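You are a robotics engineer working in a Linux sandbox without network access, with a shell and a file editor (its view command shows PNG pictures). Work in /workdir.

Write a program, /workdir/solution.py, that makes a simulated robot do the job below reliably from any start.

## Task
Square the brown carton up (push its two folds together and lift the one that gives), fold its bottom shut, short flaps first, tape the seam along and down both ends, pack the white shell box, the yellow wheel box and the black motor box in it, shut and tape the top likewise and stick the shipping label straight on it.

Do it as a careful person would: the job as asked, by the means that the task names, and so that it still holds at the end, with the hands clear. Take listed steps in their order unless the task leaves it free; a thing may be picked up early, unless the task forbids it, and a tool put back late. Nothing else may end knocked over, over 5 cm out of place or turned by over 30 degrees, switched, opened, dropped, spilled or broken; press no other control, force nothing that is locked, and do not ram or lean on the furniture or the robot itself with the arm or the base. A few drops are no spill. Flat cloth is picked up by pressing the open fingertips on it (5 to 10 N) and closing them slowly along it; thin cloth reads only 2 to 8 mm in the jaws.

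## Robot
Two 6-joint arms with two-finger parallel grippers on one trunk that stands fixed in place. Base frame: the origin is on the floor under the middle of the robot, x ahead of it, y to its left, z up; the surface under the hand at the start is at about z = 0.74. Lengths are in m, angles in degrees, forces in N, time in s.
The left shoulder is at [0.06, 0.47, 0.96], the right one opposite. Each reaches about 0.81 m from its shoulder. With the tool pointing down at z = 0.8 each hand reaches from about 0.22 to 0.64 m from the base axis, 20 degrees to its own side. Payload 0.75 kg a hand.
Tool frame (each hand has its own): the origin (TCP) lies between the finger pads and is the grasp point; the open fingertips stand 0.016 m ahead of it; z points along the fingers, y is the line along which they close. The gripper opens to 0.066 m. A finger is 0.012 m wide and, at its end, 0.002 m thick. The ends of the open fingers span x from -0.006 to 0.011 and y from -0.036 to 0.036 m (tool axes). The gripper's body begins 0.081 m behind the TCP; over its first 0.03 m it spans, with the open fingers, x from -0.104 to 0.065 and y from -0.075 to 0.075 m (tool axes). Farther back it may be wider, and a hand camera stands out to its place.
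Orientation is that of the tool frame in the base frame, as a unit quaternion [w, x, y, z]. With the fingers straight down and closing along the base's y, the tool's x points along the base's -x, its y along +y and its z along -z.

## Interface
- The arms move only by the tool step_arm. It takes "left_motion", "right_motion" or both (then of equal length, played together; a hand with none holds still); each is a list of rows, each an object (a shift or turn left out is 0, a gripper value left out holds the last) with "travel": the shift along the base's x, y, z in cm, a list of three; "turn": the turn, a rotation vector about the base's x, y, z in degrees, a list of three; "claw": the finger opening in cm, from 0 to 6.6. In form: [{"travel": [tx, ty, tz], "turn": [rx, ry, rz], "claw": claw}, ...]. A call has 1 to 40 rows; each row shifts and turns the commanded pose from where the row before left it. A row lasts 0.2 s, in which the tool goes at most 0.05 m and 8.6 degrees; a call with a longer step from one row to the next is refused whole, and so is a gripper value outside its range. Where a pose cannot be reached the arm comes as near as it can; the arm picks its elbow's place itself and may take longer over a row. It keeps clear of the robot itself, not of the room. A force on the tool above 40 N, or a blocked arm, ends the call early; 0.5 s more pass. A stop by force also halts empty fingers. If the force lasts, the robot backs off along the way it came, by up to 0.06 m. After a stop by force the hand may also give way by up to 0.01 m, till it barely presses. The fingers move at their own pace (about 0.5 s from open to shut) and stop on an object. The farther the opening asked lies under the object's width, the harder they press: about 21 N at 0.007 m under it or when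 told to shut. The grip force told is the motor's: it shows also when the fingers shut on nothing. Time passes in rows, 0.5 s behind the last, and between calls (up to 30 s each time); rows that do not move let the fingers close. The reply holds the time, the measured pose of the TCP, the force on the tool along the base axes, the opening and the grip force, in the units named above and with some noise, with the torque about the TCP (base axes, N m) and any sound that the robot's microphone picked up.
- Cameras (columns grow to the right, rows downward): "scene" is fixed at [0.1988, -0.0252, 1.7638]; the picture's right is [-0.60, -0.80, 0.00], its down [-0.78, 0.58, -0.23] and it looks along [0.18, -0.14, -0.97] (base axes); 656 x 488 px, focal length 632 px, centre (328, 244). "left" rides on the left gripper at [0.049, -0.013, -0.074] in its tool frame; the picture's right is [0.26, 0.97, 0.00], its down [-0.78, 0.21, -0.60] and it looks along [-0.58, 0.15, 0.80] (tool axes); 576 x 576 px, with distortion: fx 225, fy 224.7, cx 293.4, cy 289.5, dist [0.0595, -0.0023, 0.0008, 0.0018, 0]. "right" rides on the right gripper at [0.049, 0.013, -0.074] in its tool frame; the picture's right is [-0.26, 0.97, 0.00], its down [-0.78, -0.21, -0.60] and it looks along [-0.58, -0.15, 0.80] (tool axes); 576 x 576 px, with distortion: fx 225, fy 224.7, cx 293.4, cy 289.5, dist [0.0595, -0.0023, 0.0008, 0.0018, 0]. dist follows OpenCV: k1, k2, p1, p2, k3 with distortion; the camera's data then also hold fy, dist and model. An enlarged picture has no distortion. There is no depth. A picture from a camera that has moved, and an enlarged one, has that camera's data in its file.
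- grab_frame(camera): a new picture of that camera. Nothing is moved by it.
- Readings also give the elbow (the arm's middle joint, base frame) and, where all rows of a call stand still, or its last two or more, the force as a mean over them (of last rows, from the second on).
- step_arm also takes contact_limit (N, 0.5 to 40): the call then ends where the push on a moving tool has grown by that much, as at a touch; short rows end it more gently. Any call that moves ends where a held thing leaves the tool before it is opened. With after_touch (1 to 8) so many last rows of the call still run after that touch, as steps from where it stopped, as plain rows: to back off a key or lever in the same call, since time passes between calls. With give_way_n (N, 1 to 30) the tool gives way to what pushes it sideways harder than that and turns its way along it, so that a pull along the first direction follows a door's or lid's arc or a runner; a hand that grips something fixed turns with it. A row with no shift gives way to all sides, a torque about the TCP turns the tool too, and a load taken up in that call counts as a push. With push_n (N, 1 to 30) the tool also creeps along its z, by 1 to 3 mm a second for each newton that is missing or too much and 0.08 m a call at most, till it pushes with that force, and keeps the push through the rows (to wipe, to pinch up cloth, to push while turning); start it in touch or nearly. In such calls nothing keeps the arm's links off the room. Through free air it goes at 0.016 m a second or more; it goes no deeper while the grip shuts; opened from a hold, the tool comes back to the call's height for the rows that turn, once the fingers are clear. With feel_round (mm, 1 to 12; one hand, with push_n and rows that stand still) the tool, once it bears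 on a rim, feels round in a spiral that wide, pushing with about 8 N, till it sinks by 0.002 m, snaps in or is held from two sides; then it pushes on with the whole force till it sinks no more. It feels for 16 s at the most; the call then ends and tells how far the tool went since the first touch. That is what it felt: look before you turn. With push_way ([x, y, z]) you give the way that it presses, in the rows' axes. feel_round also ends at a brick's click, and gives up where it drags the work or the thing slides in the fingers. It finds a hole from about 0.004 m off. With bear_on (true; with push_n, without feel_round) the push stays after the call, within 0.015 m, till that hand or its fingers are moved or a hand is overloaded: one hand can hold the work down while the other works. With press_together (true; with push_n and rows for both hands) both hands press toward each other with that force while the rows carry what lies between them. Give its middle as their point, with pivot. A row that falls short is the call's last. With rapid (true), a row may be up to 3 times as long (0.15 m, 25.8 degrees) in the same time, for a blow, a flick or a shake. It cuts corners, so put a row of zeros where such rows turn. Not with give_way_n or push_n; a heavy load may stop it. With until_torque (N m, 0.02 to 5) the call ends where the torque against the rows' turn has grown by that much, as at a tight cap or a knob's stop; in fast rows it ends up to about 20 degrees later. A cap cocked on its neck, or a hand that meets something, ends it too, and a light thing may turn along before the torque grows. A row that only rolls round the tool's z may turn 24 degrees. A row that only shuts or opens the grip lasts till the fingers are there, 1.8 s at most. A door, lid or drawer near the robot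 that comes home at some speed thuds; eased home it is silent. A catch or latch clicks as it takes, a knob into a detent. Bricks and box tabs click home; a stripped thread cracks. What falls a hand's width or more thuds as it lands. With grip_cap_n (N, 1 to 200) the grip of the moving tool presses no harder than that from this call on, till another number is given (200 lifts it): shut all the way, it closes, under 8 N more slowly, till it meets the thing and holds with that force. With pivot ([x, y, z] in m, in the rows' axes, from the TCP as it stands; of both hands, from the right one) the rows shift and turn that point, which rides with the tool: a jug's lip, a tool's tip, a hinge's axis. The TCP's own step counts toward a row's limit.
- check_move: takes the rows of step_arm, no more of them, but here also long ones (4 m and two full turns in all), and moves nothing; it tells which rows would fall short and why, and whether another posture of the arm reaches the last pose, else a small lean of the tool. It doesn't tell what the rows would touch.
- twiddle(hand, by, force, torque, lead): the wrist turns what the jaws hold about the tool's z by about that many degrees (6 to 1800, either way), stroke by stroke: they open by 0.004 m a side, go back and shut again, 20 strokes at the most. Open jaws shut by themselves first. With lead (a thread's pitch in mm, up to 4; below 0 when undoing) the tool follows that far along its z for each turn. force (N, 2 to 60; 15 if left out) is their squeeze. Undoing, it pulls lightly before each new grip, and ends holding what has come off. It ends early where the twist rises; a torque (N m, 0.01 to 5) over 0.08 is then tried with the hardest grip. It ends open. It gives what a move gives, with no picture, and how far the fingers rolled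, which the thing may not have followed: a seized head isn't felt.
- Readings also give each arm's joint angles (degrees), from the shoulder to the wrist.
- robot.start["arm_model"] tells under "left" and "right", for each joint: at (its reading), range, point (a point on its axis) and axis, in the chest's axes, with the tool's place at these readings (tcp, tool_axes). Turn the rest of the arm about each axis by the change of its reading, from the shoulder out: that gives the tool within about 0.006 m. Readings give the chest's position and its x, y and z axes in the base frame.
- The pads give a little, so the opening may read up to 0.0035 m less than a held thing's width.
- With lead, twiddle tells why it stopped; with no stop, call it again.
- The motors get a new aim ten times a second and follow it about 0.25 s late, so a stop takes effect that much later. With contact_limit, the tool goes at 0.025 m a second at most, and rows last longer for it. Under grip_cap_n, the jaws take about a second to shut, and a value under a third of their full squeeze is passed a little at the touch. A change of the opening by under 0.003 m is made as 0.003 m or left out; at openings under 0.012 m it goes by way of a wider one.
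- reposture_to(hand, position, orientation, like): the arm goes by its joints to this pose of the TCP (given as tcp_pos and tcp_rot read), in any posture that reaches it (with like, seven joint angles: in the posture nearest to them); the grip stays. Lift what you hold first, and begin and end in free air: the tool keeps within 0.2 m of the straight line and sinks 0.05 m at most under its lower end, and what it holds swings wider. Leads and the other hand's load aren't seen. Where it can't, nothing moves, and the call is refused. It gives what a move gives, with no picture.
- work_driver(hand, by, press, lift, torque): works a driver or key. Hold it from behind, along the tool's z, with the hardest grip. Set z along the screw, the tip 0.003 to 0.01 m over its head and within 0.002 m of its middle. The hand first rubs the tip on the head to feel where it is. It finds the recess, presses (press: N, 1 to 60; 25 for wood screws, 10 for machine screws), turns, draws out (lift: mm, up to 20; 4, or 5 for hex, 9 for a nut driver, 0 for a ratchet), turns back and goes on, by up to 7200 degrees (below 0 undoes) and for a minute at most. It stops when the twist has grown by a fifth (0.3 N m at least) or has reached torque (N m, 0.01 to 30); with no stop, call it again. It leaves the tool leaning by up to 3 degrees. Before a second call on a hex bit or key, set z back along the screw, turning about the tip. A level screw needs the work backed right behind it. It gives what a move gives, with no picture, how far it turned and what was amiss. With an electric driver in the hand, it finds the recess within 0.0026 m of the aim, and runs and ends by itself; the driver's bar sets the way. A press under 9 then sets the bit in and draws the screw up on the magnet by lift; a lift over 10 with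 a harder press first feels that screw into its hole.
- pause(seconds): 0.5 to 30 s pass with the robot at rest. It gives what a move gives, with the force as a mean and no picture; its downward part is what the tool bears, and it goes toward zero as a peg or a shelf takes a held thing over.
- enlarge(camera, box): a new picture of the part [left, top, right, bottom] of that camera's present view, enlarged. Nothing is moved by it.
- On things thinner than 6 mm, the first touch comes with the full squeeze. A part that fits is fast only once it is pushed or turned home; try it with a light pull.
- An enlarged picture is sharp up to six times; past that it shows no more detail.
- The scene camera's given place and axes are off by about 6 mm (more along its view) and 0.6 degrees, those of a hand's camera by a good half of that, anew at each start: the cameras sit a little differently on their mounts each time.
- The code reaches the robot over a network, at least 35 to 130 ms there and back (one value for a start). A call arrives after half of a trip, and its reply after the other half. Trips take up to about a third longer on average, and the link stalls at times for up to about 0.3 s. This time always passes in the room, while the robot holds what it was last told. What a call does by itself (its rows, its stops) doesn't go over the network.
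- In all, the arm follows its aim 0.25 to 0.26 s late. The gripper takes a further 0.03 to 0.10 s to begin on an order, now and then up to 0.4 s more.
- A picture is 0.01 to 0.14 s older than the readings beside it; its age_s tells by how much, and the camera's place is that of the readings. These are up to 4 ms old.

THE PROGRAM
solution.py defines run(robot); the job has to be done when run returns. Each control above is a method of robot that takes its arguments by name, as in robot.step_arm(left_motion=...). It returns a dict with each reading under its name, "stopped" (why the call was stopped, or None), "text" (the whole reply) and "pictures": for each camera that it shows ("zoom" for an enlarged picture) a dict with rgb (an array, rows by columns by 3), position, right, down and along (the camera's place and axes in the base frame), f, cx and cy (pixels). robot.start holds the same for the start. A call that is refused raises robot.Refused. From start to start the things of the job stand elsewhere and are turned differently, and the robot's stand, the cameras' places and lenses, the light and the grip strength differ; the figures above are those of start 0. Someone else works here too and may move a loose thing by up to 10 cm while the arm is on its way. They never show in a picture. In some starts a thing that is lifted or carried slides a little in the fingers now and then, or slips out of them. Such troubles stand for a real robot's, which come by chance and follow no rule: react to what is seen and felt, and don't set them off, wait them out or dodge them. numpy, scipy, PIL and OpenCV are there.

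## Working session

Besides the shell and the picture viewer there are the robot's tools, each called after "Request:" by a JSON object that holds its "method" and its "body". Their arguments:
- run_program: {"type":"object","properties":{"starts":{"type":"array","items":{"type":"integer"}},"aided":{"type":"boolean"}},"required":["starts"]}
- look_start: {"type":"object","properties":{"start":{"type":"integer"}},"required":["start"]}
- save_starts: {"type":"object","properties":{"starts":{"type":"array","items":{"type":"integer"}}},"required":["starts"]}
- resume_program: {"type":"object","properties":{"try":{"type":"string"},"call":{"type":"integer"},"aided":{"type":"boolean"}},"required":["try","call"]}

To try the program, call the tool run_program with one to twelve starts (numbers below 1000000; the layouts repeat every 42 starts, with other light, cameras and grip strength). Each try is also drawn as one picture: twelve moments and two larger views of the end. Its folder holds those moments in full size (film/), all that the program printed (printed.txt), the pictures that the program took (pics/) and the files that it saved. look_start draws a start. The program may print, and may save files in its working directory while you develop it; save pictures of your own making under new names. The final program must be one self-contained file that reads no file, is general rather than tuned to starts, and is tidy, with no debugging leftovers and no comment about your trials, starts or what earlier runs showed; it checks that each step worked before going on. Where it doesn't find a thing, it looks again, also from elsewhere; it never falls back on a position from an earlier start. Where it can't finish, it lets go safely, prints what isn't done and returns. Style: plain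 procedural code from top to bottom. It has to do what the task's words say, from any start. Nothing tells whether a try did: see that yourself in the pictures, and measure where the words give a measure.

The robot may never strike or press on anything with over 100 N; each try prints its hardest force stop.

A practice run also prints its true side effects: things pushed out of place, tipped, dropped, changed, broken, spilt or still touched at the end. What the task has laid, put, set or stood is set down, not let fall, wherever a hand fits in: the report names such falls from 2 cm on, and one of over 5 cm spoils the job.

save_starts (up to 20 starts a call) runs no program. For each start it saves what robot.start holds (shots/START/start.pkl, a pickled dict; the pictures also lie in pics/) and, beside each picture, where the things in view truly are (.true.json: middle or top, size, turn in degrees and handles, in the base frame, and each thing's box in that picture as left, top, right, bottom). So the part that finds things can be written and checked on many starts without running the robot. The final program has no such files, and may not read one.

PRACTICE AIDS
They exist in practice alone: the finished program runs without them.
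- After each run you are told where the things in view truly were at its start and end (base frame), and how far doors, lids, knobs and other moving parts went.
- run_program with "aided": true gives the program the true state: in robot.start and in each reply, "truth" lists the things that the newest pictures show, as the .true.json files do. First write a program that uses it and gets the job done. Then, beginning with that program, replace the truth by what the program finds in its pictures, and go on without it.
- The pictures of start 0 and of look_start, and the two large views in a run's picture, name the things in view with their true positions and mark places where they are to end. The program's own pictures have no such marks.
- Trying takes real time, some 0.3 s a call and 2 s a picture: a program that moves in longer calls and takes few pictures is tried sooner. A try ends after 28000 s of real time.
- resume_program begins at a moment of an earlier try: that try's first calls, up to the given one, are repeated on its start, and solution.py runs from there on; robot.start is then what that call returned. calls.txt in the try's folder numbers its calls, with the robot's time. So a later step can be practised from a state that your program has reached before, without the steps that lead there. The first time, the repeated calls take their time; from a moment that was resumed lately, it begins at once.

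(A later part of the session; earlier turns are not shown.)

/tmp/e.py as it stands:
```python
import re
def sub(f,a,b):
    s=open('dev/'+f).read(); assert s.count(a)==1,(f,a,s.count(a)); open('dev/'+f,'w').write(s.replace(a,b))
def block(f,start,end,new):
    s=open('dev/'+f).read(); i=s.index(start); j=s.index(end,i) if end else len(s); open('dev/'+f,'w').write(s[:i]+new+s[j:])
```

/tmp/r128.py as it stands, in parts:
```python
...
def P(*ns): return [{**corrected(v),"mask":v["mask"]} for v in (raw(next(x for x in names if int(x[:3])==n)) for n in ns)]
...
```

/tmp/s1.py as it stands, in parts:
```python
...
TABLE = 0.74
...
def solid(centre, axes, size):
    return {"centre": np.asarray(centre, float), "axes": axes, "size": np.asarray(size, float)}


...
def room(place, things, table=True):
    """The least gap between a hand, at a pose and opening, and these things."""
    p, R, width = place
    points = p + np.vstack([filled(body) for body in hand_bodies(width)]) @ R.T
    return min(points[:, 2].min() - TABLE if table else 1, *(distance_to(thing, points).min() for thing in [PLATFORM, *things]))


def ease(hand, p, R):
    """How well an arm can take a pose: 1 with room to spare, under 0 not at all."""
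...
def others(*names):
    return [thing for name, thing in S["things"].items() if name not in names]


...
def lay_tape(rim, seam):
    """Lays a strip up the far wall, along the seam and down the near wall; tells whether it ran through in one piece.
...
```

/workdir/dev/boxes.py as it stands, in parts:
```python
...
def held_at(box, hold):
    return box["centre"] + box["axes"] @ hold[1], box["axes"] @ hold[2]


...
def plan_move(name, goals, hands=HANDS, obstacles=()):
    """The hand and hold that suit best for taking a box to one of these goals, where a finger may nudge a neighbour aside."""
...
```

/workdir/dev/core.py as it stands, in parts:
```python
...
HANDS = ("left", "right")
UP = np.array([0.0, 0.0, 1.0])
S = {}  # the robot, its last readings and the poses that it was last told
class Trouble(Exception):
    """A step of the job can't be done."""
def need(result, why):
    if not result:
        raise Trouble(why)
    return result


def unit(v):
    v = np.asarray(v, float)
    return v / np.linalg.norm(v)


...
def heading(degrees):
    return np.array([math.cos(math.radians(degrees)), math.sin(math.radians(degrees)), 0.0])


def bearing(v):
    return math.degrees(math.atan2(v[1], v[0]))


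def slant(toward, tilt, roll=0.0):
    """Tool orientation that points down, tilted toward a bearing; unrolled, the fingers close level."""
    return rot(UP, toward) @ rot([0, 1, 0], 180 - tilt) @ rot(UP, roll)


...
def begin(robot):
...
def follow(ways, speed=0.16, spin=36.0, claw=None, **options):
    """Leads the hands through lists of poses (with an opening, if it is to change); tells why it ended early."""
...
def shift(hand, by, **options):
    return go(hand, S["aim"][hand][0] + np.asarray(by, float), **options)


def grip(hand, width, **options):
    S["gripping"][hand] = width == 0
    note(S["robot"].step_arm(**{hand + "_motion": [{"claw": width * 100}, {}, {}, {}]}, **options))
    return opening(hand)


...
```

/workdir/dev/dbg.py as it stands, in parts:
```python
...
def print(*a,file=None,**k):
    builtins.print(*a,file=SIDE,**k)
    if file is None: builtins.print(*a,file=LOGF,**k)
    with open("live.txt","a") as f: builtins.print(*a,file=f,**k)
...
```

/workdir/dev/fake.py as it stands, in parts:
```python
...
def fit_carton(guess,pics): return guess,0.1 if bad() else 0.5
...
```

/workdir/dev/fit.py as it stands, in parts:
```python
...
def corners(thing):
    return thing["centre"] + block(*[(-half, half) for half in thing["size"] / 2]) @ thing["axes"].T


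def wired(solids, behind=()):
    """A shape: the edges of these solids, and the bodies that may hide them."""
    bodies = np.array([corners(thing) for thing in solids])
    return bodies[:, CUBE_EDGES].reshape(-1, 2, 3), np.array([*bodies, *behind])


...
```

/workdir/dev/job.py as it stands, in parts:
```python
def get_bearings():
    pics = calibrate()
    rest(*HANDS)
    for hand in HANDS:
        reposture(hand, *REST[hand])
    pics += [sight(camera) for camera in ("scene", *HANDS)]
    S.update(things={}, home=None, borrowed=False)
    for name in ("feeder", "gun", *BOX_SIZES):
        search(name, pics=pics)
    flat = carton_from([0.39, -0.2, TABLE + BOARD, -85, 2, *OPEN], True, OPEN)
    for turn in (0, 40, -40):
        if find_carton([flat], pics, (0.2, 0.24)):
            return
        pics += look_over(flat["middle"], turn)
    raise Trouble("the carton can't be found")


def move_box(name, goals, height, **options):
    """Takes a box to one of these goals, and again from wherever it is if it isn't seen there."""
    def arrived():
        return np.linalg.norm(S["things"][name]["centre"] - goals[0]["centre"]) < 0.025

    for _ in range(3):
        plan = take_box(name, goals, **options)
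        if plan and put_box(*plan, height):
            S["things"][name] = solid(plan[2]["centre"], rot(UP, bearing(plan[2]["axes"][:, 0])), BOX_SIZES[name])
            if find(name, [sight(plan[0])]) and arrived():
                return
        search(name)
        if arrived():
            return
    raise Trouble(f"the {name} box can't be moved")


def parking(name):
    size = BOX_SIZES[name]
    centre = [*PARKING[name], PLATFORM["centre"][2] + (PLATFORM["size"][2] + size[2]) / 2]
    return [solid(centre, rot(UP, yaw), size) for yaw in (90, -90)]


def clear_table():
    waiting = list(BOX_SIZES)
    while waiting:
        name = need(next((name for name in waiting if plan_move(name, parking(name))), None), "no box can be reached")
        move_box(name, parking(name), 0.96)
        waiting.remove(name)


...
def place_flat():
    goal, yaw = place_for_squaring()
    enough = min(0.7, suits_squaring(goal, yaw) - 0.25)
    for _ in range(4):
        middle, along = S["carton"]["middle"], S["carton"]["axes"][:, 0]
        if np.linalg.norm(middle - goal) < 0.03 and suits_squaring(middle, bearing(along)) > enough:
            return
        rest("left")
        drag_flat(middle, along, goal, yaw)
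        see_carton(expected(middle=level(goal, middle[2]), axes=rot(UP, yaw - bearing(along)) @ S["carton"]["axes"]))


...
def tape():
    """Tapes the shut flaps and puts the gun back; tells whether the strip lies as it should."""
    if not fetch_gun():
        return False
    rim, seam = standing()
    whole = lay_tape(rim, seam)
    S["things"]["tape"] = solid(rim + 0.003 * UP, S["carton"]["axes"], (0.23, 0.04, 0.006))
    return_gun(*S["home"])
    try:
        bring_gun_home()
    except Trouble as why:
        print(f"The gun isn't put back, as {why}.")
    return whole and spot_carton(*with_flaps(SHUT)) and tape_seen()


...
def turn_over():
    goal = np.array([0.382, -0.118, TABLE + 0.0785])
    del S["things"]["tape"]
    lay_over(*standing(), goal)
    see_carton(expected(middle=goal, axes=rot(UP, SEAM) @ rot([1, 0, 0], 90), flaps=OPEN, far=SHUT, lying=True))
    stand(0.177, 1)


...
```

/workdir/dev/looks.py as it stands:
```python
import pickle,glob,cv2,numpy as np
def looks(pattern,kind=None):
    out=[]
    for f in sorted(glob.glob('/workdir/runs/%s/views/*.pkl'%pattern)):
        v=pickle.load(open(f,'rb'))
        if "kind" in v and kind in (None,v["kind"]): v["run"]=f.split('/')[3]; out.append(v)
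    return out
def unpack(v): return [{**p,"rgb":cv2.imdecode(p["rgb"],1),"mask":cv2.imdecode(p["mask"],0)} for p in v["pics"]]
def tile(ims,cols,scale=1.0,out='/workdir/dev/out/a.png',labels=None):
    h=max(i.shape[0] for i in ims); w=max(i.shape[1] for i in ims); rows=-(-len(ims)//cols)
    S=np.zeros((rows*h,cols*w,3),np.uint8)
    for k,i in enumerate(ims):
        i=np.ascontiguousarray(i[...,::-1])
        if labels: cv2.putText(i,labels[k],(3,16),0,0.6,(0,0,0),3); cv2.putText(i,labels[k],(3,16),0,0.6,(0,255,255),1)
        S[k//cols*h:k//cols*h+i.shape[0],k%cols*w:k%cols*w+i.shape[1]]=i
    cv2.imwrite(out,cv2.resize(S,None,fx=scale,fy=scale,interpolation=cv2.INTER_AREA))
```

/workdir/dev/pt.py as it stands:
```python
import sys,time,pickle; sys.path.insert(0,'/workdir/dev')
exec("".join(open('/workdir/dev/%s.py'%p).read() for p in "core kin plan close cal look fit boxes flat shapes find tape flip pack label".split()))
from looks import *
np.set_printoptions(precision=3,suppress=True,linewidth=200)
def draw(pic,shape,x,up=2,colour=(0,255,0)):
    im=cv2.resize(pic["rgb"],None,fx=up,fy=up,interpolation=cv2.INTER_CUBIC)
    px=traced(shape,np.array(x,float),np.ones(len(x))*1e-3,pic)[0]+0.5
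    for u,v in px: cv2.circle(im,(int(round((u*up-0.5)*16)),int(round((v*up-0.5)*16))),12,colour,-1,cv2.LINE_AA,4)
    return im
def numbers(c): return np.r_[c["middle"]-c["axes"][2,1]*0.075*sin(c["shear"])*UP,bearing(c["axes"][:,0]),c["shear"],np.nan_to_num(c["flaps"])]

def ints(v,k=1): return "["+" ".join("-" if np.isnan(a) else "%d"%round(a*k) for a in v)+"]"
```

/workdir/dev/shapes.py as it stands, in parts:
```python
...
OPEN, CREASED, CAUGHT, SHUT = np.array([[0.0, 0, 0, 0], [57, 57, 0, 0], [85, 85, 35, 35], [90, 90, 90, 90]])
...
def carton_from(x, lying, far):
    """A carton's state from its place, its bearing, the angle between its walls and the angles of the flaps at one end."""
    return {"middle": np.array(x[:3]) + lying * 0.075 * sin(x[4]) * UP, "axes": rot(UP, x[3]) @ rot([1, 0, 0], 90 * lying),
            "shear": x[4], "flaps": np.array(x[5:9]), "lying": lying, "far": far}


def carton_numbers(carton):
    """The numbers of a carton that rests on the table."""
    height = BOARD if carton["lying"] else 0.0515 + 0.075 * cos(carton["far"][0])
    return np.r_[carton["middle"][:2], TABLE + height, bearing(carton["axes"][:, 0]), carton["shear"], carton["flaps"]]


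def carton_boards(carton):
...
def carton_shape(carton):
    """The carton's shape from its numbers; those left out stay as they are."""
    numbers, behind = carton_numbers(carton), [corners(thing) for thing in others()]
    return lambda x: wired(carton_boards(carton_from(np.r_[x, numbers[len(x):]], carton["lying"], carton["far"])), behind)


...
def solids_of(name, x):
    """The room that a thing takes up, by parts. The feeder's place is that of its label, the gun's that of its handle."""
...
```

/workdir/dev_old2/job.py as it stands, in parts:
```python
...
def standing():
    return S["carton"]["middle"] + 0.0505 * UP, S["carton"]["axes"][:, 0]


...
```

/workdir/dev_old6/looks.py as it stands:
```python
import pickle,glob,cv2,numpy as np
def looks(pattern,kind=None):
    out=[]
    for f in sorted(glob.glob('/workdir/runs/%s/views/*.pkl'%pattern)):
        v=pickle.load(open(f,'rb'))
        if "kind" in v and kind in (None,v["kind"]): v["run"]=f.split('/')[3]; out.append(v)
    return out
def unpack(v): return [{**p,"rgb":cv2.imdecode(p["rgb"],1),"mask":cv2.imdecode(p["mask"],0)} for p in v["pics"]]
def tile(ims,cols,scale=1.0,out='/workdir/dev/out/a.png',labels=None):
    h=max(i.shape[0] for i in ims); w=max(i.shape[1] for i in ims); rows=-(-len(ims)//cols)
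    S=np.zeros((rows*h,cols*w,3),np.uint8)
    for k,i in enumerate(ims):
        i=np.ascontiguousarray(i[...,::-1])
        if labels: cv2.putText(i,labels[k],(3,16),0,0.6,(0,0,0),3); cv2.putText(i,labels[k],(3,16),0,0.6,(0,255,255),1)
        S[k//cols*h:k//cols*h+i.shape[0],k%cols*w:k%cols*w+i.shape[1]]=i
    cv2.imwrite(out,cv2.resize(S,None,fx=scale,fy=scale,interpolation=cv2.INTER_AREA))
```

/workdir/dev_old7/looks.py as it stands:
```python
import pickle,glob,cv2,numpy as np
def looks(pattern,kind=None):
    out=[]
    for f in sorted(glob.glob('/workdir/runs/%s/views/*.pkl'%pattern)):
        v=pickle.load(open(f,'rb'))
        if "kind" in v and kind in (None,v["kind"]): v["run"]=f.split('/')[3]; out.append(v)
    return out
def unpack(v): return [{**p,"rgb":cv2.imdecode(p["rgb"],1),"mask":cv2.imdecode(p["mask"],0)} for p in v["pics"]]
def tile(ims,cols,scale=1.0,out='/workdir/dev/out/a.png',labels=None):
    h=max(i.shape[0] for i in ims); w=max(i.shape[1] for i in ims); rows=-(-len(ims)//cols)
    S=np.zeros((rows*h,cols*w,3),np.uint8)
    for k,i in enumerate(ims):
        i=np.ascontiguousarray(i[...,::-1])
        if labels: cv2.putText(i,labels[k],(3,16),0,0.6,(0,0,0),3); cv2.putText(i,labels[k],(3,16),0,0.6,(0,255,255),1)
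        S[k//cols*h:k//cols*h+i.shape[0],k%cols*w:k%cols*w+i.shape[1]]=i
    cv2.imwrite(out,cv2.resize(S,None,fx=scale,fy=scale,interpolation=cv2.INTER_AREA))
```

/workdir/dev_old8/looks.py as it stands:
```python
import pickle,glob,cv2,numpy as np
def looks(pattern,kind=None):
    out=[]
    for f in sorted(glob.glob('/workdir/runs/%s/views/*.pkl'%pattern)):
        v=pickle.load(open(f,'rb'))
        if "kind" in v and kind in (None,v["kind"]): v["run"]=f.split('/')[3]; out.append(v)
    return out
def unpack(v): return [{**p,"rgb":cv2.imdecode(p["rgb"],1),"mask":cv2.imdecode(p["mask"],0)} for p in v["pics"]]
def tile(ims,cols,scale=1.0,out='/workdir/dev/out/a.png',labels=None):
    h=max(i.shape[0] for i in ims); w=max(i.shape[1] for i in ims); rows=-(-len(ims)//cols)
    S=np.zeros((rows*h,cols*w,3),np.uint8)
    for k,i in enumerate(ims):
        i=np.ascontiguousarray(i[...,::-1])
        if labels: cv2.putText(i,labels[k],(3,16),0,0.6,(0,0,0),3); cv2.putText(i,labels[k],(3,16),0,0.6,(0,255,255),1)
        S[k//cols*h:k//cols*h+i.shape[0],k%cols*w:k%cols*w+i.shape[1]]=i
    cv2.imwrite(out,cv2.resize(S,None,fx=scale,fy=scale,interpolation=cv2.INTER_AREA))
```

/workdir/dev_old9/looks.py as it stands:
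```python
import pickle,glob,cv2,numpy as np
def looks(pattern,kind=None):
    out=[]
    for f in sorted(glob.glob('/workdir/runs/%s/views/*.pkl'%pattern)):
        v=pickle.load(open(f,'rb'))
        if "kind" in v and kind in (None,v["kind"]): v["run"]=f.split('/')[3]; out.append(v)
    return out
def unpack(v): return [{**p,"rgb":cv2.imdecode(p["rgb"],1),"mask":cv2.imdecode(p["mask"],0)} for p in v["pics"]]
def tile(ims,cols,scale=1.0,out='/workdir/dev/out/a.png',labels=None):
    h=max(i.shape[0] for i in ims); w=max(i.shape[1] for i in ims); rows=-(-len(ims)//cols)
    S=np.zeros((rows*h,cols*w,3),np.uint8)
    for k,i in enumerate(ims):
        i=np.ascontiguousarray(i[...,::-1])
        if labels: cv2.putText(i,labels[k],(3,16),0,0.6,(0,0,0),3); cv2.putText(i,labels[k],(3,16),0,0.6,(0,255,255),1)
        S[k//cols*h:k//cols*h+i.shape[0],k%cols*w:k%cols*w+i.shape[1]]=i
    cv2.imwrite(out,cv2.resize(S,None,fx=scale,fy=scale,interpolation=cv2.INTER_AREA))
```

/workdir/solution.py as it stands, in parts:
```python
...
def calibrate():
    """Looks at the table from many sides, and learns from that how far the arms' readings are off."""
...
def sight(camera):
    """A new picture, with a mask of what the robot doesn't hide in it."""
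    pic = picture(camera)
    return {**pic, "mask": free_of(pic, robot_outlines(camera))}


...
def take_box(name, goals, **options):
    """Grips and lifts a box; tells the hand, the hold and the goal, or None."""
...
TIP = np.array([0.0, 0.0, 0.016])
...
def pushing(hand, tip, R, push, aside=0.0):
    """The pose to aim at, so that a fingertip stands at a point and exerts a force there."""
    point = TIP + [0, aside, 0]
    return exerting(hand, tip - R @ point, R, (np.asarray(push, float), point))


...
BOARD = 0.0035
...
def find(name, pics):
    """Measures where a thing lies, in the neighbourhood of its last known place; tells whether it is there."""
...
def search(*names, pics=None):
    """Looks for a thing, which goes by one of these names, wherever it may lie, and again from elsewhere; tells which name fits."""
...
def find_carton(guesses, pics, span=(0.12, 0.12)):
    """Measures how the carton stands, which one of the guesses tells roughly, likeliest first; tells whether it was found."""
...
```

View /workdir/dev/out/a.png

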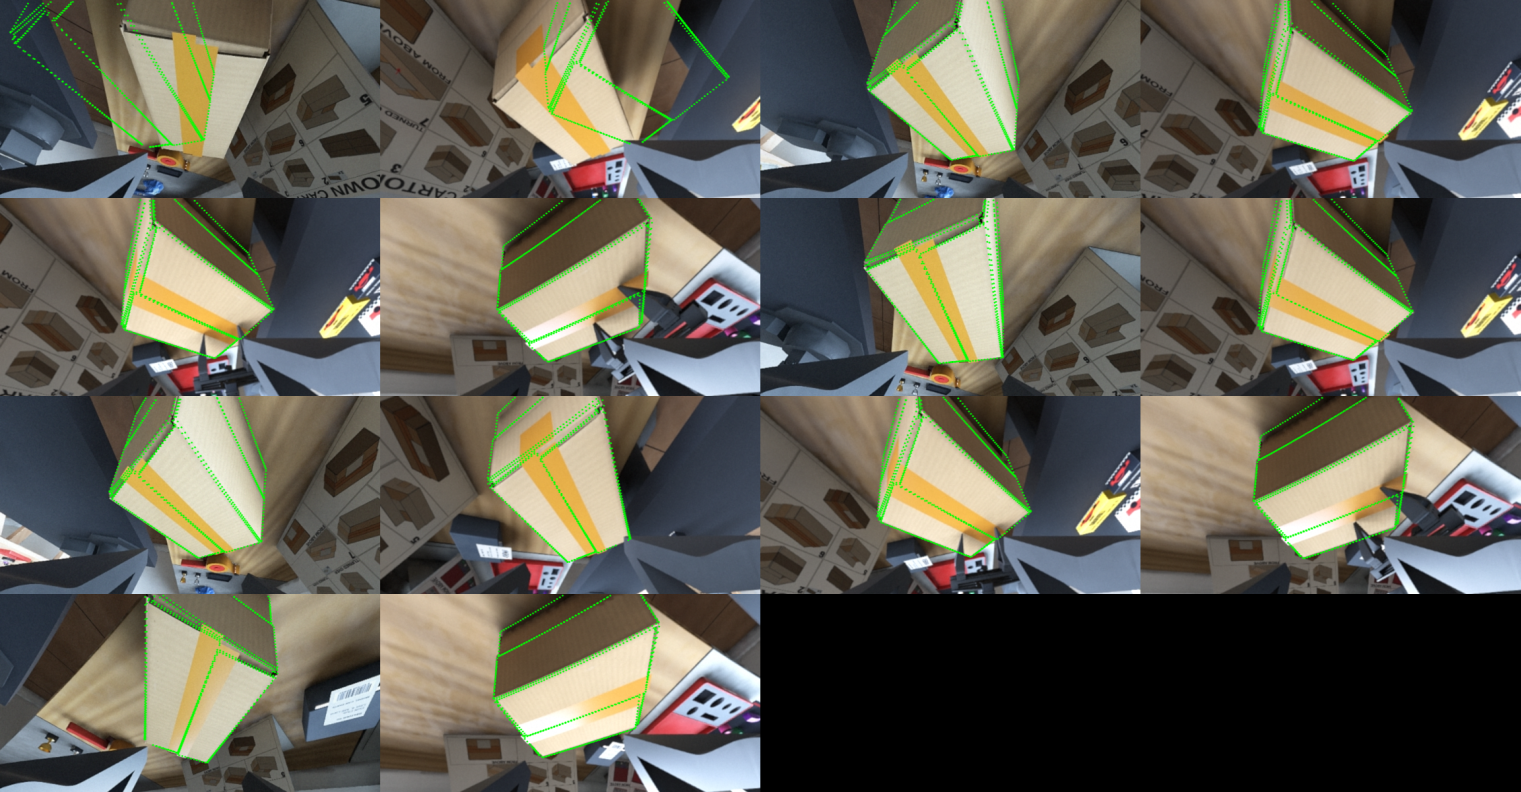

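```bash
cd /workdir; grep -n '"tape"' dev/{core,plan,close,boxes,flat,shapes,find,tape,flip,pack,label,job}.py | cut -c1-140; cat > /tmp/ed.py <<'E'
exec(open('/tmp/e.py').read())
sub('shapes.py','''    """The carton's shape from its numbers; those left out stay as they are."""
    numbers, behind = carton_numbers(carton), [corners(thing) for thing in others()]
    return lambda x: wired(carton_boards(carton_from(np.r_[x, numbers[len(x):]], carton["lying"], carton["far"])), behind)
''','''    """The carton's shape from its numbers; those left out stay as they are. Tape hides the seam."""
    def shape(x):
        state = carton_from(np.r_[x, numbers[len(x):]], carton["lying"], carton["far"])
        strip = [corners(solid(state["middle"] + 0.0535 * UP, state["axes"], (0.23, 0.04, 0.006)))] if S["taped"] else []
        return wired(carton_boards(state), behind + strip)

    numbers, behind = carton_numbers(carton), [corners(thing) for thing in others()]
    return shape
''')
sub('job.py','''    rim, seam = standing()
    whole = lay_tape(rim, seam)
    S["things"]["tape"] = solid(rim + 0.003 * UP, S["carton"]["axes"], (0.23, 0.04, 0.006))
''','''    whole = lay_tape(*standing())
    S["taped"] = True
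''')
sub('job.py','''    del S["things"]["tape"]
''','''    S["taped"] = False
''')
sub('job.py','home=None, borrowed=False)','home=None, borrowed=False, taped=False)')
E
python3 /tmp/ed.py; cat > /tmp/t2.py <<'E'
exec(open('/tmp/r128.py').read())
S["taped"]=True
for ns,xy,yaw in (((360,361),(.368,-.145),-45),((389,392),(.368,-.145),-45),((397,398),(.368,-.145),-45),((397,398,402,403),(.368,-.145),-45),((450,453),(.368,-.145),-45),((511,514),(.36,-.14),-47),((573,576),(.351,-.129),-50),((586,587),(.351,-.129),-50)):
    pics=P(*ns); out=[]
    for fl in (SHUT,[90,90,90,45],CAUGHT):
        g=carton_from([*xy,TABLE+0.1265,yaw,90,*fl],False,OPEN); c,q=fit_carton(g,pics); out.append(ints(c["flaps"])+" %.2f"%q)
    print(ns," | ".join(out),flush=True)
E
cat > /tmp/t3.py <<'E'
exec(open('/workdir/dev/pt.py').read()); exec(open('/workdir/dev/job.py').read())
S.update(things={},errors={"left":np.zeros(12),"right":np.zeros(12)},bent={"left":None,"right":None})
S["last"]={h+"_joint angles":[20,9,0,81,0,90,19] for h in HANDS}
for n,x in (("feeder",[.427,.118,.815,10]),("white",[-.083,0,.867,90]),("black",[.317,.168,.758,109])): S["things"].update(solids_of(n,x))
for x in (0.24,0.226,0.217,0.208):
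    S["things"].update(solids_of("yellow",[x,-.003,.755,93])); plan=plan_move("yellow",parking("yellow"))
    if not plan: print(x,None); continue
    p,R=held_at(S["things"]["yellow"],plan[1]); print(x,plan[0],"cost %.2f"%plan[1][0],p,"z",R[:,2],"y",R[:,1],"room %.4f"%room((p,R,0.056),others("yellow")),"ease",ease(plan[0],p,R))
E
(timeout 120 python3 /tmp/t2.py 2>&1 | tail -9) & (timeout 120 python3 /tmp/t3.py 2>&1 | tail -6); wait; sed -n '/^def drag_flat/,/^def /p' dev/flat.py; grep -n "def pushing" -A5 dev/*.py | head -8 | cut -c1-170
```

```text
dev/job.py:193:    S["things"]["tape"] = solid(rim + 0.003 * UP, S["carton"]["axes"], (0.23, 0.04, 0.006))
dev/job.py:219:    del S["things"]["tape"]
0.24 left cost 0.33 [ 0.243 -0.003  0.773] z [-0.173 -0.009 -0.985] y [-0.983 -0.052  0.174] room 0.0118 ease 1.0
0.226 right cost 0.60 [ 0.231 -0.003  0.772] z [-0.309 -0.016 -0.951] y [-0.95  -0.05   0.309] room 0.0077 ease 1.0
0.217 left cost 0.68 [ 0.222 -0.005  0.772] z [-0.313  0.123 -0.942] y [-0.95  -0.05   0.309] room 0.0061 ease 0.74882946386173
0.208 None
(360, 361) [90 90 90 90] 0.33 | [89 89 90 52] 0.27 | [83 86 26 54] 0.26
(389, 392) [90 90 89 89] 0.35 | [90 90 89 64] 0.33 | [78 80 36 27] 0.25
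(397, 398) [91 90 91 90] 0.30 | [89 89 90 39] 0.26 | [85 85 37 44] 0.23
(397, 398, 402, 403) [90 90 90 89] 0.34 | [90 90 90 46] 0.29 | [81 79 36 40] 0.19
(450, 453) [90 90 89 89] 0.35 | [90 91 90 33] 0.33 | [77 81 32 30] 0.24
(511, 514) [90 90 90 89] 0.33 | [90 90 89 31] 0.33 | [80 80 32 28] 0.23
(573, 576) [90 89 89 89] 0.34 | [89 89 89 31] 0.33 | [81 79 35 27] 0.24
(586, 587) [90 89 89 89] 0.43 | [90 89 89 41] 0.36 | [83 80 27 41] 0.25
def drag_flat(middle, along, goal, yaw):
    """Pulls the flat carton by its middle, and then swings its right end round."""
    turn = yaw - bearing(along)
    pivot = goal - 0.02 * heading(yaw)
    if np.linalg.norm(level(pivot + 0.02 * along - middle, 0)) > 0.006:
        drag(middle - 0.02 * along, pivot)
    if abs(turn) > 2:
        drag(*[pivot + 0.16 * rot(UP, turn * share) @ along for share in (0, 0.33, 0.67, 1)])


def left_fold(middle, along, shear):
dev/flat.py:12:def pushing(hand, tip, R, push, aside=0.0):
dev/flat.py-13-    """The pose to aim at, so that a fingertip stands at a point and exerts a force there."""
dev/flat.py-14-    point = TIP + [0, aside, 0]
dev/flat.py-15-    return exerting(hand, tip - R @ point, R, (np.asarray(push, float), point))
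dev/flat.py-16-
dev/flat.py-17-
```

```bash
cd /workdir; python3 dev/final.py; (python3 dev/fake.py 0.1 3 solution.py 2>&1 | tail -2 | cut -c1-160); diff final_v1.py solution.py | grep -c '^[<>]'; python3 - <<'E'
import glob,os,time
def st(r): return min(os.path.getmtime(f) for f in glob.glob('runs/%03d*/solution.py'%r))
T=sorted(os.path.getmtime(f) for f in glob.glob('/tmp/bash_jobs.*/*/pid'))
for d in sorted({int(x[5:8]) for x in glob.glob('runs/[01]*')}):
    try:
        fs=glob.glob('runs/%03d*/calls.txt'%d); n=[len(open(f).readlines()) for f in fs]; t=st(d)
        nxt=min(x for x in T if x>t+20)
        if max(n)>300 and d>=100: print(d,len(n),"max",max(n),"took %.1f min"%((nxt-t)/60),"%.1f s/call"%((nxt-t)/max(n)))
    except Exception as e: pass
E
```

```text
calls 607 t 938 cpu 14
18
101 8 max 351 took 794.8 min 135.9 s/call
116 1 max 337 took 691.0 min 123.0 s/call
120 1 max 361 took 663.8 min 110.3 s/call
121 6 max 890 took 649.5 min 43.8 s/call
122 4 max 926 took 559.4 min 36.2 s/call
124 1 max 399 took 465.7 min 70.0 s/call
126 1 max 317 took 447.1 min 84.6 s/call
127 1 max 704 took 442.8 min 37.7 s/call
128 11 max 942 took 394.7 min 25.1 s/call
129 11 max 721 took 330.3 min 27.5 s/call
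132 11 max 1060 took 244.6 min 13.8 s/call
140 11 max 922 took 145.5 min 9.5 s/call
141 10 max 799 took 83.4 min 6.3 s/call
```

```bash
cd /workdir; python3 - <<'E'
import glob,os,time
def st(r): return min(os.path.getmtime(f) for f in glob.glob('runs/%03d*/solution.py'%r))
F=[f for p in ('/tmp/*.py','/tmp/*.txt','dev/*.py','dev/out/*','dev_old*/*.py','dev_old*','/tmp/*.pkl') for f in glob.glob(p)]
T=sorted(os.path.getmtime(f) for f in F)
for d in (116,120,124,126,127,129,140):
    fs=glob.glob('runs/%03d*/calls.txt'%d); n=max(len(open(f).readlines()) for f in fs); t=st(d)
    first=open(fs[0]).readline().split()[:2]
    ct=max(os.stat(f).st_ctime for f in fs)
    print(d,len(fs),n,first,"next file %.1f min"%((min(x for x in T if x>t+90)-t)/60),"ctime %.1f min"%((ct-t)/60))
print([ "%s %.0f"%(f[14:17],(os.stat(f).st_ctime-st(141))/60) for f in sorted(glob.glob('runs/141*/calls.txt'))])
E
```

```text
116 1 337 ['1', '2.2'] next file 24.4 min ctime 4.9 min
120 1 361 ['1', '2.2'] next file 91.1 min ctime 11.7 min
124 1 399 ['1', '2.2'] next file 14.7 min ctime 8.6 min
126 1 317 ['1', '2.2'] next file 3.5 min ctime 3.2 min
127 1 704 ['1', '2.5'] next file 42.6 min ctime 39.4 min
129 11 721 ['1', '2.2'] next file 44.3 min ctime 41.5 min
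140 11 922 ['1', '2.2'] next file 56.6 min ctime 53.9 min
['117 19', '121 77', '125 69', '128 66', '131 60', '136 67', '140 65', '144 76', '151 65', '154 66']
```

```bash
cd /workdir; cp solution.py final_v2.py; sed -n '/^def drag(/,/^def drag_flat/p' dev/flat.py; sed -n '/^def hand_bodies/,/^def /p' dev/plan.py; sed -n '/^def reach/,/^def /p;/^def others/,/^def /p' dev/plan.py; grep -n "others(" solution.py | cut -c1-120; ls -d runs/*_start33 runs/*_start75 2>/dev/null; for d in runs/*_start33; do grep -h -E "yellow|clear_table" $d/log.txt 2>/dev/null | head -6 | cut -c1-100; done; sed -n 52,66p runs/141_start117/calls.txt | tr '\n' ';'; grep -n "^PLATFORM" dev/plan.py
```

```text
def drag(*points):
    """Slides the flat carton by a fingertip pressed on it."""
    R = slant(45, 12)
    points = [level(point, TABLE + 0.012) for point in points]
    travel({"right": (points[0] + 0.02 * UP - R @ TIP, R, 0.0)}, 0.88)
    way = [pushing("right", two, R, 2.8 * unit(two - one) - 7 * UP) for one, two in zip(points, points[1:])]
    follow({"right": [pushing("right", points[0], R, -7 * UP)] + way}, speed=0.06)
    go("right", *pushing("right", points[-1] + 0.03 * UP, R, 0 * UP))


def drag_flat(middle, along, goal, yaw):
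def hand_bodies(width):
    """The gripper's parts, each as eight corners in the tool's axes."""
    bodies = [block((-0.018, 0.018), (-0.077, 0.077), (-0.097, -0.072)),
              block((0.046, 0.072), (-0.026, 0.026), (-0.088, -0.064)),
              block((-0.105, -0.03), (-0.023, 0.023), (-0.15, -0.102)),
              block((-0.035, 0.03), (-0.04, 0.04), (-0.24, -0.097))]
    for side in (1, -1):
        tip, knuckle, root = [block((-half, half), (side * width / 2, side * (width / 2 + thick)), [z]) for half, thick, z
                              in ((0.007, 0.002, 0.016), (0.027, 0.024, -0.044), (0.027, 0.024, -0.072))]
        bodies += [np.vstack([tip, knuckle]), np.vstack([knuckle, root])]
    return bodies


def filled(corners, n=5):
def others(*names):
    return [thing for name, thing in S["things"].items() if name not in names]


def travel(goals, height=1.0):
468:def others(*names):
975:    box, around = S["things"][name], others(name) + list(obstacles)
1079:    fold, things = left_fold(middle, along, 0), others()
1234:    numbers, behind = carton_numbers(carton), [corners(thing) for thing in others()]
1277:    behind = [corners(thing) for thing in screens + (others(name) if name in BOX_SIZES else [])]
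1622:                 and room((p, R, S["snug"]), others("gun", "roll")) > 0.012), pitches[-1])
runs/100_start33
runs/101_start33
runs/121_start33
runs/140_start75
survey ['white', 'yellow', 'black', 'feeder', 'label', 'handle', 'roll']
   box yellow is off by [-0.013 -0.001  0.001]
   yellow [236 0 755] -86 q0.47 err [10 3 0] 0.6 
   yellow [236 -2 753] -86 q0.52 err [10 1 -2] 0.8 moved [0 -2 -2]
   yellow [8 46 848] -90 q0.60 err [9 1 0] 0.3 moved [2 1 0]
52 118.3 s step_arm;53 118.4 s grab_frame;54 122.2 s step_arm;55 123.0 s step_arm;56 123.8 s step_arm;57 127.2 s step_arm;58 128.2 s step_arm;59 130.2 s step_arm;60 131.1 s reposture_to;61 131.9 s reposture_to;62 133.5 s step_arm;63 136.3 s step_arm;64 140.7 s step_arm;65 140.8 s grab_frame;66 145.5 s step_arm;3:PLATFORM = {"centre": np.array([-0.02, 0.0, 0.803]), "axes": np.eye(3), "size": np.array([0.4, 1.2, 0.06])}
```

```bash
cd /workdir; cat > /tmp/ed.py <<'E'
exec(open('/tmp/e.py').read())
sub('job.py','''def move_box(name, goals, height, **options):''','''def pull_clear(name):
    """Draws a box away from the platform by a fingertip pressed on its top."""
    def top():
        return S["things"][name]["centre"] + [-0.004, 0, S["things"][name]["size"][2] / 2]

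    def worth(choice):
        hand, R = choice
        return min(ease(hand, top() - R @ TIP, R), 100 * room((top() - R @ TIP, R, 0.0), around))

    around, away = others(name) + carton_boards(S["carton"]), 0.05 * heading(0)
    slants = [slant(*angles) for angles in itertools.product((180, 150, 210), (15, 25, 35), (0, 90, -90, 180))]
    hand, R = max(itertools.product(HANDS, slants), key=lambda choice: min(0.8, worth(choice)))
    need(worth((hand, R)) > 0, f"the {name} box can't be reached")
    rest(*[other for other in HANDS if other != hand])
    travel({hand: (top() + 0.07 * UP - R @ TIP, R, 0.056)})
    if find(name, [sight(hand)]):
        grip(hand, 0.0)
        follow({hand: [(top() + 0.015 * UP - R @ TIP, R), pushing(hand, top(), R, -5 * UP),
                       pushing(hand, top() + away, R, 2 * unit(away) - 5 * UP)]}, speed=0.04)
        shift(hand, 0.08 * UP)
    search(name)


def move_box(name, goals, height, **options):''')
sub('job.py','''    for _ in range(3):
        plan = take_box(name, goals, **options)
''','''    for _ in range(4):
        if 0.18 < S["things"][name]["centre"][0] < 0.25 and not plan_move(name, goals, **options):
            pull_clear(name)
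        plan = take_box(name, goals, **options)
''')
sub('job.py','''        name = need(next((name for name in waiting if plan_move(name, parking(name))), None), "no box can be reached")
''','''        nearest = min(waiting, key=lambda name: S["things"][name]["centre"][0])
        name = next((name for name in waiting if plan_move(name, parking(name))), nearest)
''')
E
python3 /tmp/ed.py; python3 dev/final.py; cp solution.py final_v3.py
cat > /tmp/t4.py <<'E'
exec(open('/workdir/final_v3.py').read())
S.update(things={},errors={"left":np.zeros(12),"right":np.zeros(12)},bent={"left":None,"right":None})
S["last"]={h+"_joint angles":[20,9,0,81,0,90,19] for h in HANDS}
S["carton"]=carton_from([0.395,-0.27,TABLE+BOARD,-82,2,*OPEN],True,OPEN)
for n,x in (("feeder",[.427,.118,.815,10]),("white",[-.083,0,.867,90]),("black",[.317,.168,.758,109])): S["things"].update(solids_of(n,x))
def rest(*a): pass
def travel(g):
    (h,(p,R,c)),=g.items(); print(h,np.round(p,3),np.round(R[:,2],2),np.round(R[:,1],2),ease(h,p-0.07*UP,R),ease(h,p,R),room((p-0.07*UP,R,0),others("yellow"))); raise Trouble()
for x in (0.208,0.2):
    S["things"].update(solids_of("yellow",[x,-.003,.755,93]))
    try: pull_clear("yellow")
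    except Trouble as e: print(e)
E
timeout 60 python3 /tmp/t4.py; sed -n '/^def grip/,/^def /p' dev/core.py | head -14
cat >> solution.py <<'E'


def run(robot):
    begin(robot)
    pics = calibrate()
    rest(*HANDS)
    S.update(things={}, home=None, borrowed=False, taped=False)
    S["carton"] = carton_from([0.395, -0.27, TABLE + BOARD, -82, 2, *OPEN], True, OPEN)
    for n, x in (("feeder", [.427, .118, .815, 10]), ("white", [-.093, 0, .867, 90]), ("black", [.317, .168, .758, 109]), ("yellow", [.208, -.003, .755, 94])):
        S["things"].update(solids_of(n, x))
    try:
        pull_clear("yellow")
        print("after pull", S["things"]["yellow"]["centre"], bearing(S["things"]["yellow"]["axes"][:, 0]))
        move_box("yellow", parking("yellow"), 0.96)
        print("parked")
    except Trouble as why:
        print(why)
E
```

```text
left [ 0.208 -0.003  0.855] [-0.26  0.   -0.97] [-0. -1.  0.] 1.0 1.0 0.013588868269303904

left [ 0.2   -0.003  0.855] [-0.26  0.   -0.97] [-0.97 -0.    0.26] 1.0 1.0 0.008428136975124246

def grip(hand, width, **options):
    S["gripping"][hand] = width == 0
    note(S["robot"].step_arm(**{hand + "_motion": [{"claw": width * 100}, {}, {}, {}]}, **options))
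    return opening(hand)


def raw_view(camera, box=None):
```

Request:
{"method": "resume_program", "body": {"try": "141_start117", "call": 64}}

```text
start 117: the program ran to its end; ended at 311 s after 92 calls; force stops 0; side effects: sold shell is still touched; sold wheels is still touched; picture: runs/142_start117/film.png
truly, at the start (base frame, m): brown carton middle [0.387, -0.205, 0.742], turned -82.0 degrees; white shell box middle [0.358, -0.021, 0.774], turned -167.0 degrees; brown carton inside top [0.343, -0.211, 0.818], turned -82.0 degrees; yellow wheel box middle [0.226, -0.003, 0.755], turned 93.0 degrees; black motor box middle [0.317, 0.168, 0.758], turned 109.0 degrees; shipping label middle [0.427, 0.118, 0.815], turned -80.0 degrees; brown carton back wall middle [0.407, -0.354, 0.751], turned to 178.0 degrees (shut 90.0, open 0.0); brown carton back bottom flap middle [0.319, -0.365, 0.751], turned to 0.0 degrees (shut 90.0, open 0.0); brown carton back top flap middle [0.495, -0.342, 0.751], turned to 0.0 degrees (shut 90.0, open 0.0); brown carton front bottom flap middle [0.299, -0.217, 0.742], turned to 0.0 degrees (shut 90.0, open 0.0); brown carton left bottom flap middle [0.298, -0.182, 0.748], turned to 0.0 degrees (shut 90.0, open 0.0); brown carton left wall middle [0.382, -0.17, 0.748], turned to 2.0 degrees (shut 90.0, open 0.0); label feeder middle [0.464, 0.125, 0.777], turned -80.0 degrees; brown carton front top flap middle [0.475, -0.193, 0.742], turned to 0.0 degrees (shut 90.0, open 0.0); brown carton left top flap middle [0.466, -0.159, 0.748], turned to 0.0 degrees (shut 90.0, open 0.0); red tape gun middle [0.389, -0.549, 0.769], turned 7.0 degrees
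truly, at the end (base frame, m): brown carton middle [0.387, -0.205, 0.742], turned -82.0 degrees; white shell box middle [-0.092, 0.0, 0.867], turned -90.0 degrees; brown carton inside top [0.343, -0.211, 0.818], turned -82.0 degrees; yellow wheel box middle [-0.003, 0.041, 0.848], turned 90.0 degrees; black motor box middle [0.317, 0.168, 0.758], turned 109.0 degrees; shipping label middle [0.427, 0.118, 0.815], turned -80.0 degrees; brown carton back bottom flap middle [0.319, -0.365, 0.751], turned to 0.0 degrees (shut 90.0, open 0.0); red tape gun middle [0.389, -0.549, 0.769], turned 7.0 degrees; brown carton back wall middle [0.407, -0.354, 0.751], turned to 178.0 degrees (shut 90.0, open 0.0); brown carton back top flap middle [0.495, -0.342, 0.751], turned to 0.0 degrees (shut 90.0, open 0.0); brown carton front bottom flap middle [0.299, -0.217, 0.742], turned to 0.0 degrees (shut 90.0, open 0.0); brown carton left bottom flap middle [0.298, -0.182, 0.748], turned to 0.0 degrees (shut 90.0, open 0.0); brown carton left wall middle [0.382, -0.17, 0.748], turned to 2.0 degrees (shut 90.0, open 0.0)
truly, parts that move: brown carton back wall turns from 90 (shut) to 0 (open) degrees: 178 at the start, 178 to 178 on the way, 178 at the end; brown carton back bottom flap turns from 90 (shut) to 0 (open) degrees: 0 at the start, 0 to 0 on the way, 0 at the end; brown carton back top flap turns from 90 (shut) to 0 (open) degrees: 0 at the start, 0 to 0 on the way, 0 at the end; brown carton front bottom flap turns from 90 (shut) to 0 (open) degrees: 0 at the start, 0 to 0 on the way, 0 at the end; brown carton left bottom flap turns from 90 (shut) to 0 (open) degrees: 0 at the start, 0 to 0 on the way, 0 at the end; brown carton left wall turns from 90 (shut) to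 0 (open) degrees: 2 at the start, 2 to 2 on the way, 2 at the end; brown carton front top flap turns from 90 (shut) to 0 (open) degrees: 0 at the start, 0 to 0 on the way, 0 at the end; brown carton left top flap turns from 90 (shut) to 0 (open) degrees: 0 at the start, 0 to 0 on the way, 0 at the end
after pull [ 0.26862984 -0.00089603  0.75424213] -86.20234811460057
parked
```

```bash
cd /workdir; cp final_v3.py solution.py; (for a in "0 1" "0.1 3" "0.15 5"; do timeout 60 python3 dev/fake.py $a solution.py 2>&1 | tail -2 | cut -c1-170; done) & python3 - <<'E'
import symtable,builtins,ast,glob,cv2,sys
src=open('/workdir/solution.py').read(); top=symtable.symtable(src,'s','exec')
defined={s.get_name() for s in top.get_symbols() if s.is_assigned() or s.is_imported() or s.is_namespace()}|set(dir(builtins))
bad=set()
def walk(t):
    for s in t.get_symbols():
        if s.is_global() and s.is_referenced() and s.get_name() not in defined: bad.add((t.get_name(),s.get_name()))
    for c in t.get_children(): walk(c)
walk(top); print("undefined",bad, "run defs",src.count("\ndef run("))
sys.path.insert(0,'dev'); from looks import tile
ims=[];lab=[]
for s in (121,125,131,136,140,144,151,154):
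    f=sorted(glob.glob('runs/141_start%d/pics/*.png'%s),key=lambda x:int(x.split('/')[-1].split('_')[0]))
    for x in f[-2:]: ims.append(cv2.imread(x)[:330,:,::-1]); lab.append(str(s))
tile(ims,4,0.68,labels=lab)
E
wait; diff final_v1.py solution.py | cut -c1-150; grep -n "def claws" -A4 solution.py; grep -n 'gripping' solution.py | cut -c1-130
```

```text
undefined set() run defs 1

calls 485 t 774 cpu 11

calls 607 t 938 cpu 14

calls 643 t 1046 cpu 15
1228c1228,1233
<     """The carton's shape from its numbers; those left out stay as they are."""
---
>     """The carton's shape from its numbers; those left out stay as they are. Tape hides the seam."""
>     def shape(x):
>         state = carton_from(np.r_[x, numbers[len(x):]], carton["lying"], carton["far"])
>         strip = [corners(solid(state["middle"] + 0.0535 * UP, state["axes"], (0.23, 0.04, 0.006)))] if S["taped"] else []
>         return wired(carton_boards(state), behind + strip)
> 
1230c1235
<     return lambda x: wired(carton_boards(carton_from(np.r_[x, numbers[len(x):]], carton["lying"], carton["far"])), behind)
---
>     return shape
1890c1895
<     S.update(things={}, home=None, borrowed=False)
---
>     S.update(things={}, home=None, borrowed=False, taped=False)
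1900a1906,1928
> def pull_clear(name):
>     """Draws a box away from the platform by a fingertip pressed on its top."""
>     def top():
>         return S["things"][name]["centre"] + [-0.004, 0, S["things"][name]["size"][2] / 2]
> 
>     def worth(choice):
>         hand, R = choice
>         return min(ease(hand, top() - R @ TIP, R), 100 * room((top() - R @ TIP, R, 0.0), around))
> 
>     around, away = others(name) + carton_boards(S["carton"]), 0.05 * heading(0)
>     slants = [slant(*angles) for angles in itertools.product((180, 150, 210), (15, 25, 35), (0, 90, -90, 180))]
>     hand, R = max(itertools.product(HANDS, slants), key=lambda choice: min(0.8, worth(choice)))
>     need(worth((hand, R)) > 0, f"the {name} box can't be reached")
>     rest(*[other for other in HANDS if other != hand])
>     travel({hand: (top() + 0.07 * UP - R @ TIP, R, 0.056)})
>     if find(name, [sight(hand)]):
>         grip(hand, 0.0)
>         follow({hand: [(top() + 0.015 * UP - R @ TIP, R), pushing(hand, top(), R, -5 * UP),
>                        pushing(hand, top() + away, R, 2 * unit(away) - 5 * UP)]}, speed=0.04)
>         shift(hand, 0.08 * UP)
>     search(name)
> 
> 
1906c1934,1936
<     for _ in range(3):
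---
>     for _ in range(4):
>         if 0.18 < S["things"][name]["centre"][0] < 0.25 and not plan_move(name, goals, **options):
>             pull_clear(name)
1927c1957,1958
<         name = need(next((name for name in waiting if plan_move(name, parking(name))), None), "no box can be reached")
---
>         nearest = min(waiting, key=lambda name: S["things"][name]["centre"][0])
>         name = next((name for name in waiting if plan_move(name, parking(name))), nearest)
2072,2074c2103,2104
<     rim, seam = standing()
<     whole = lay_tape(rim, seam)
<     S["things"]["tape"] = solid(rim + 0.003 * UP, S["carton"]["axes"], (0.23, 0.04, 0.006))
---
>     whole = lay_tape(*standing())
>     S["taped"] = True
2100c2130
<     del S["things"]["tape"]
---
>     S["taped"] = False
265:def claws(**widths):
266-    rows = {h + "_motion": [{"claw": w * 100}, {}, {}] for h, w in widths.items()}
267-    note(S["robot"].step_arm(**rows))
268-
269-
105:    S["gripping"] = {h: False for h in HANDS}
156:            S["gripping"][h] = False
162:            if brushed and not S["gripping"][brushed[2]]:  # a flap that passes between open fingers counts as held and lost
188:    S["gripping"][hand] = width == 0
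1495:    return S["gripping"]["right"] and opening("right") > 0.017
```

View /workdir/dev/out/a.png

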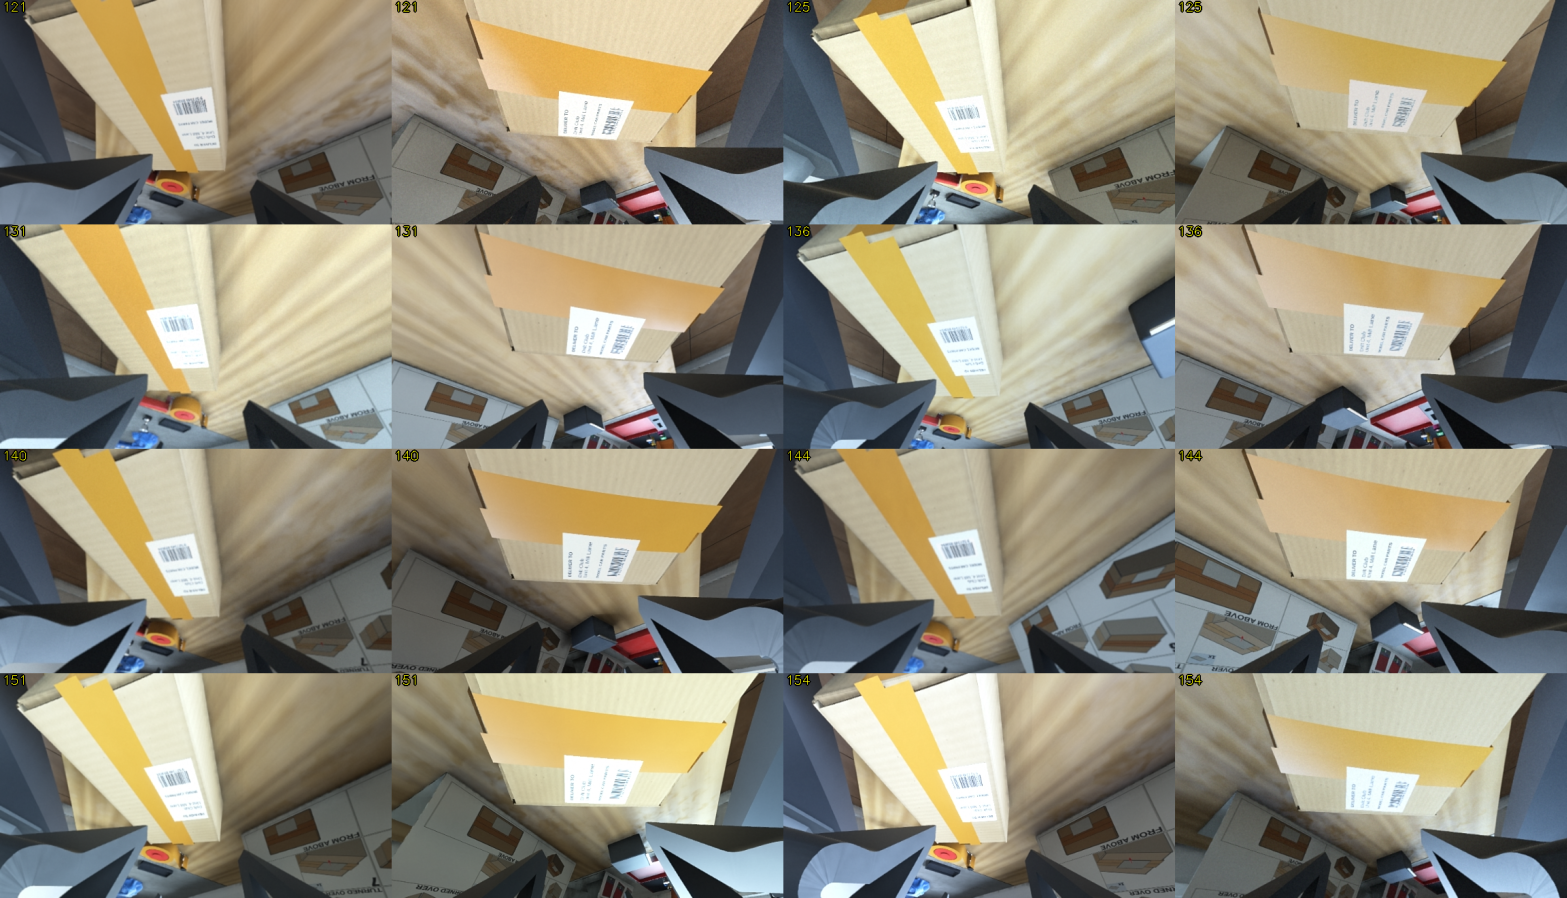

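```bash
cd /workdir; cat > /tmp/t5.py <<'E'
import sys,glob,pickle; sys.path.insert(0,'/workdir/dev')
exec(open('/workdir/solution.py').read())
from looks import *
ims=[];lab=[]
for s in (121,125,131,136,140,144,151,154):
    f=sorted(glob.glob('runs/141_start%d/pics/*.png'%s),key=lambda x:int(x.split('/')[-1].split('_')[0])); c=[x.split('_')[-1][0] for x in f]
    k=''.join(c).rfind('lrlrlrll')+4
    for x in f[k:k+2]: ims.append(cv2.imread(x)[:330,:,::-1]); lab.append(str(s))
tile(ims,4,0.68,labels=lab)
n=0
for run in ("140_start83","140_start76"):
    L=looks(run,"carton")
    for v in [v for v in L if "tape" in v["things"]][:4]+L[:1]:
        S.update(things={k:t for k,t in v["things"].items() if k!="tape"},taped="tape" in v["things"])
        ok=find_carton(v["guess"],unpack(v)); c=S["carton"]
        print(run,v["call"],S["taped"],ok,v["found"],np.round(c["flaps"]),np.round(1e3*(c["middle"]-v["carton"]["middle"])) if v["carton"] else "",flush=True)
E
timeout 240 python3 /tmp/t5.py 2>&1 | tail -12; cmp solution.py final_v3.py && tail -22 solution.py
```

```text
140_start83 379 True True True [90. 90. 90. 90.] [0. 0. 0.]
140_start83 396 True True True [90. 90. 91. 90.] [ 0.  0. -0.]
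140_start83 427 True True True [90. 89. 89. 90.] [-0.  0. -0.]
140_start83 528 True True True [90. 90. 91. 89.] [ 0. -0.  0.]
140_start83 83 False True True [ 0. -1. -1. -0.] [ 0. -0.  0.]
140_start76 365 True True True [90. 90. 89. 89.] [ 0. -0. -0.]
140_start76 656 True True True [90. 90. 89. 89.] [-0.  0.  0.]
140_start76 81 False True True [-0. -0. -0. -2.] [-0.  0. -0.]
def withdraw():
    """Puts down what is held and takes both hands clear."""
    let_go()
    if S.get("borrowed") and holds_gun():
        return_gun(*S["home"])
    claws(left=0.066, right=0.066)
    rest(*HANDS)


def run(robot):
    steps = [("finding the things", get_bearings), ("making room", clear_table), ("squaring the carton", square),
             ("standing it bottom up", lambda: stand(0.253, -1)), ("shutting and taping the bottom", seal),
             ("turning it over", turn_over), ("packing the boxes", pack), ("shutting and taping the top", seal),
             ("sticking the label on", stick_label)]
    begin(robot)
    try:
        while steps:
            steps[0][1]()
            steps.pop(0)
    except (Trouble, robot.Refused) as why:
        print(f"Stopped, as {why}. Not done: {', '.join(name for name, _ in steps)}.")
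    withdraw()
```

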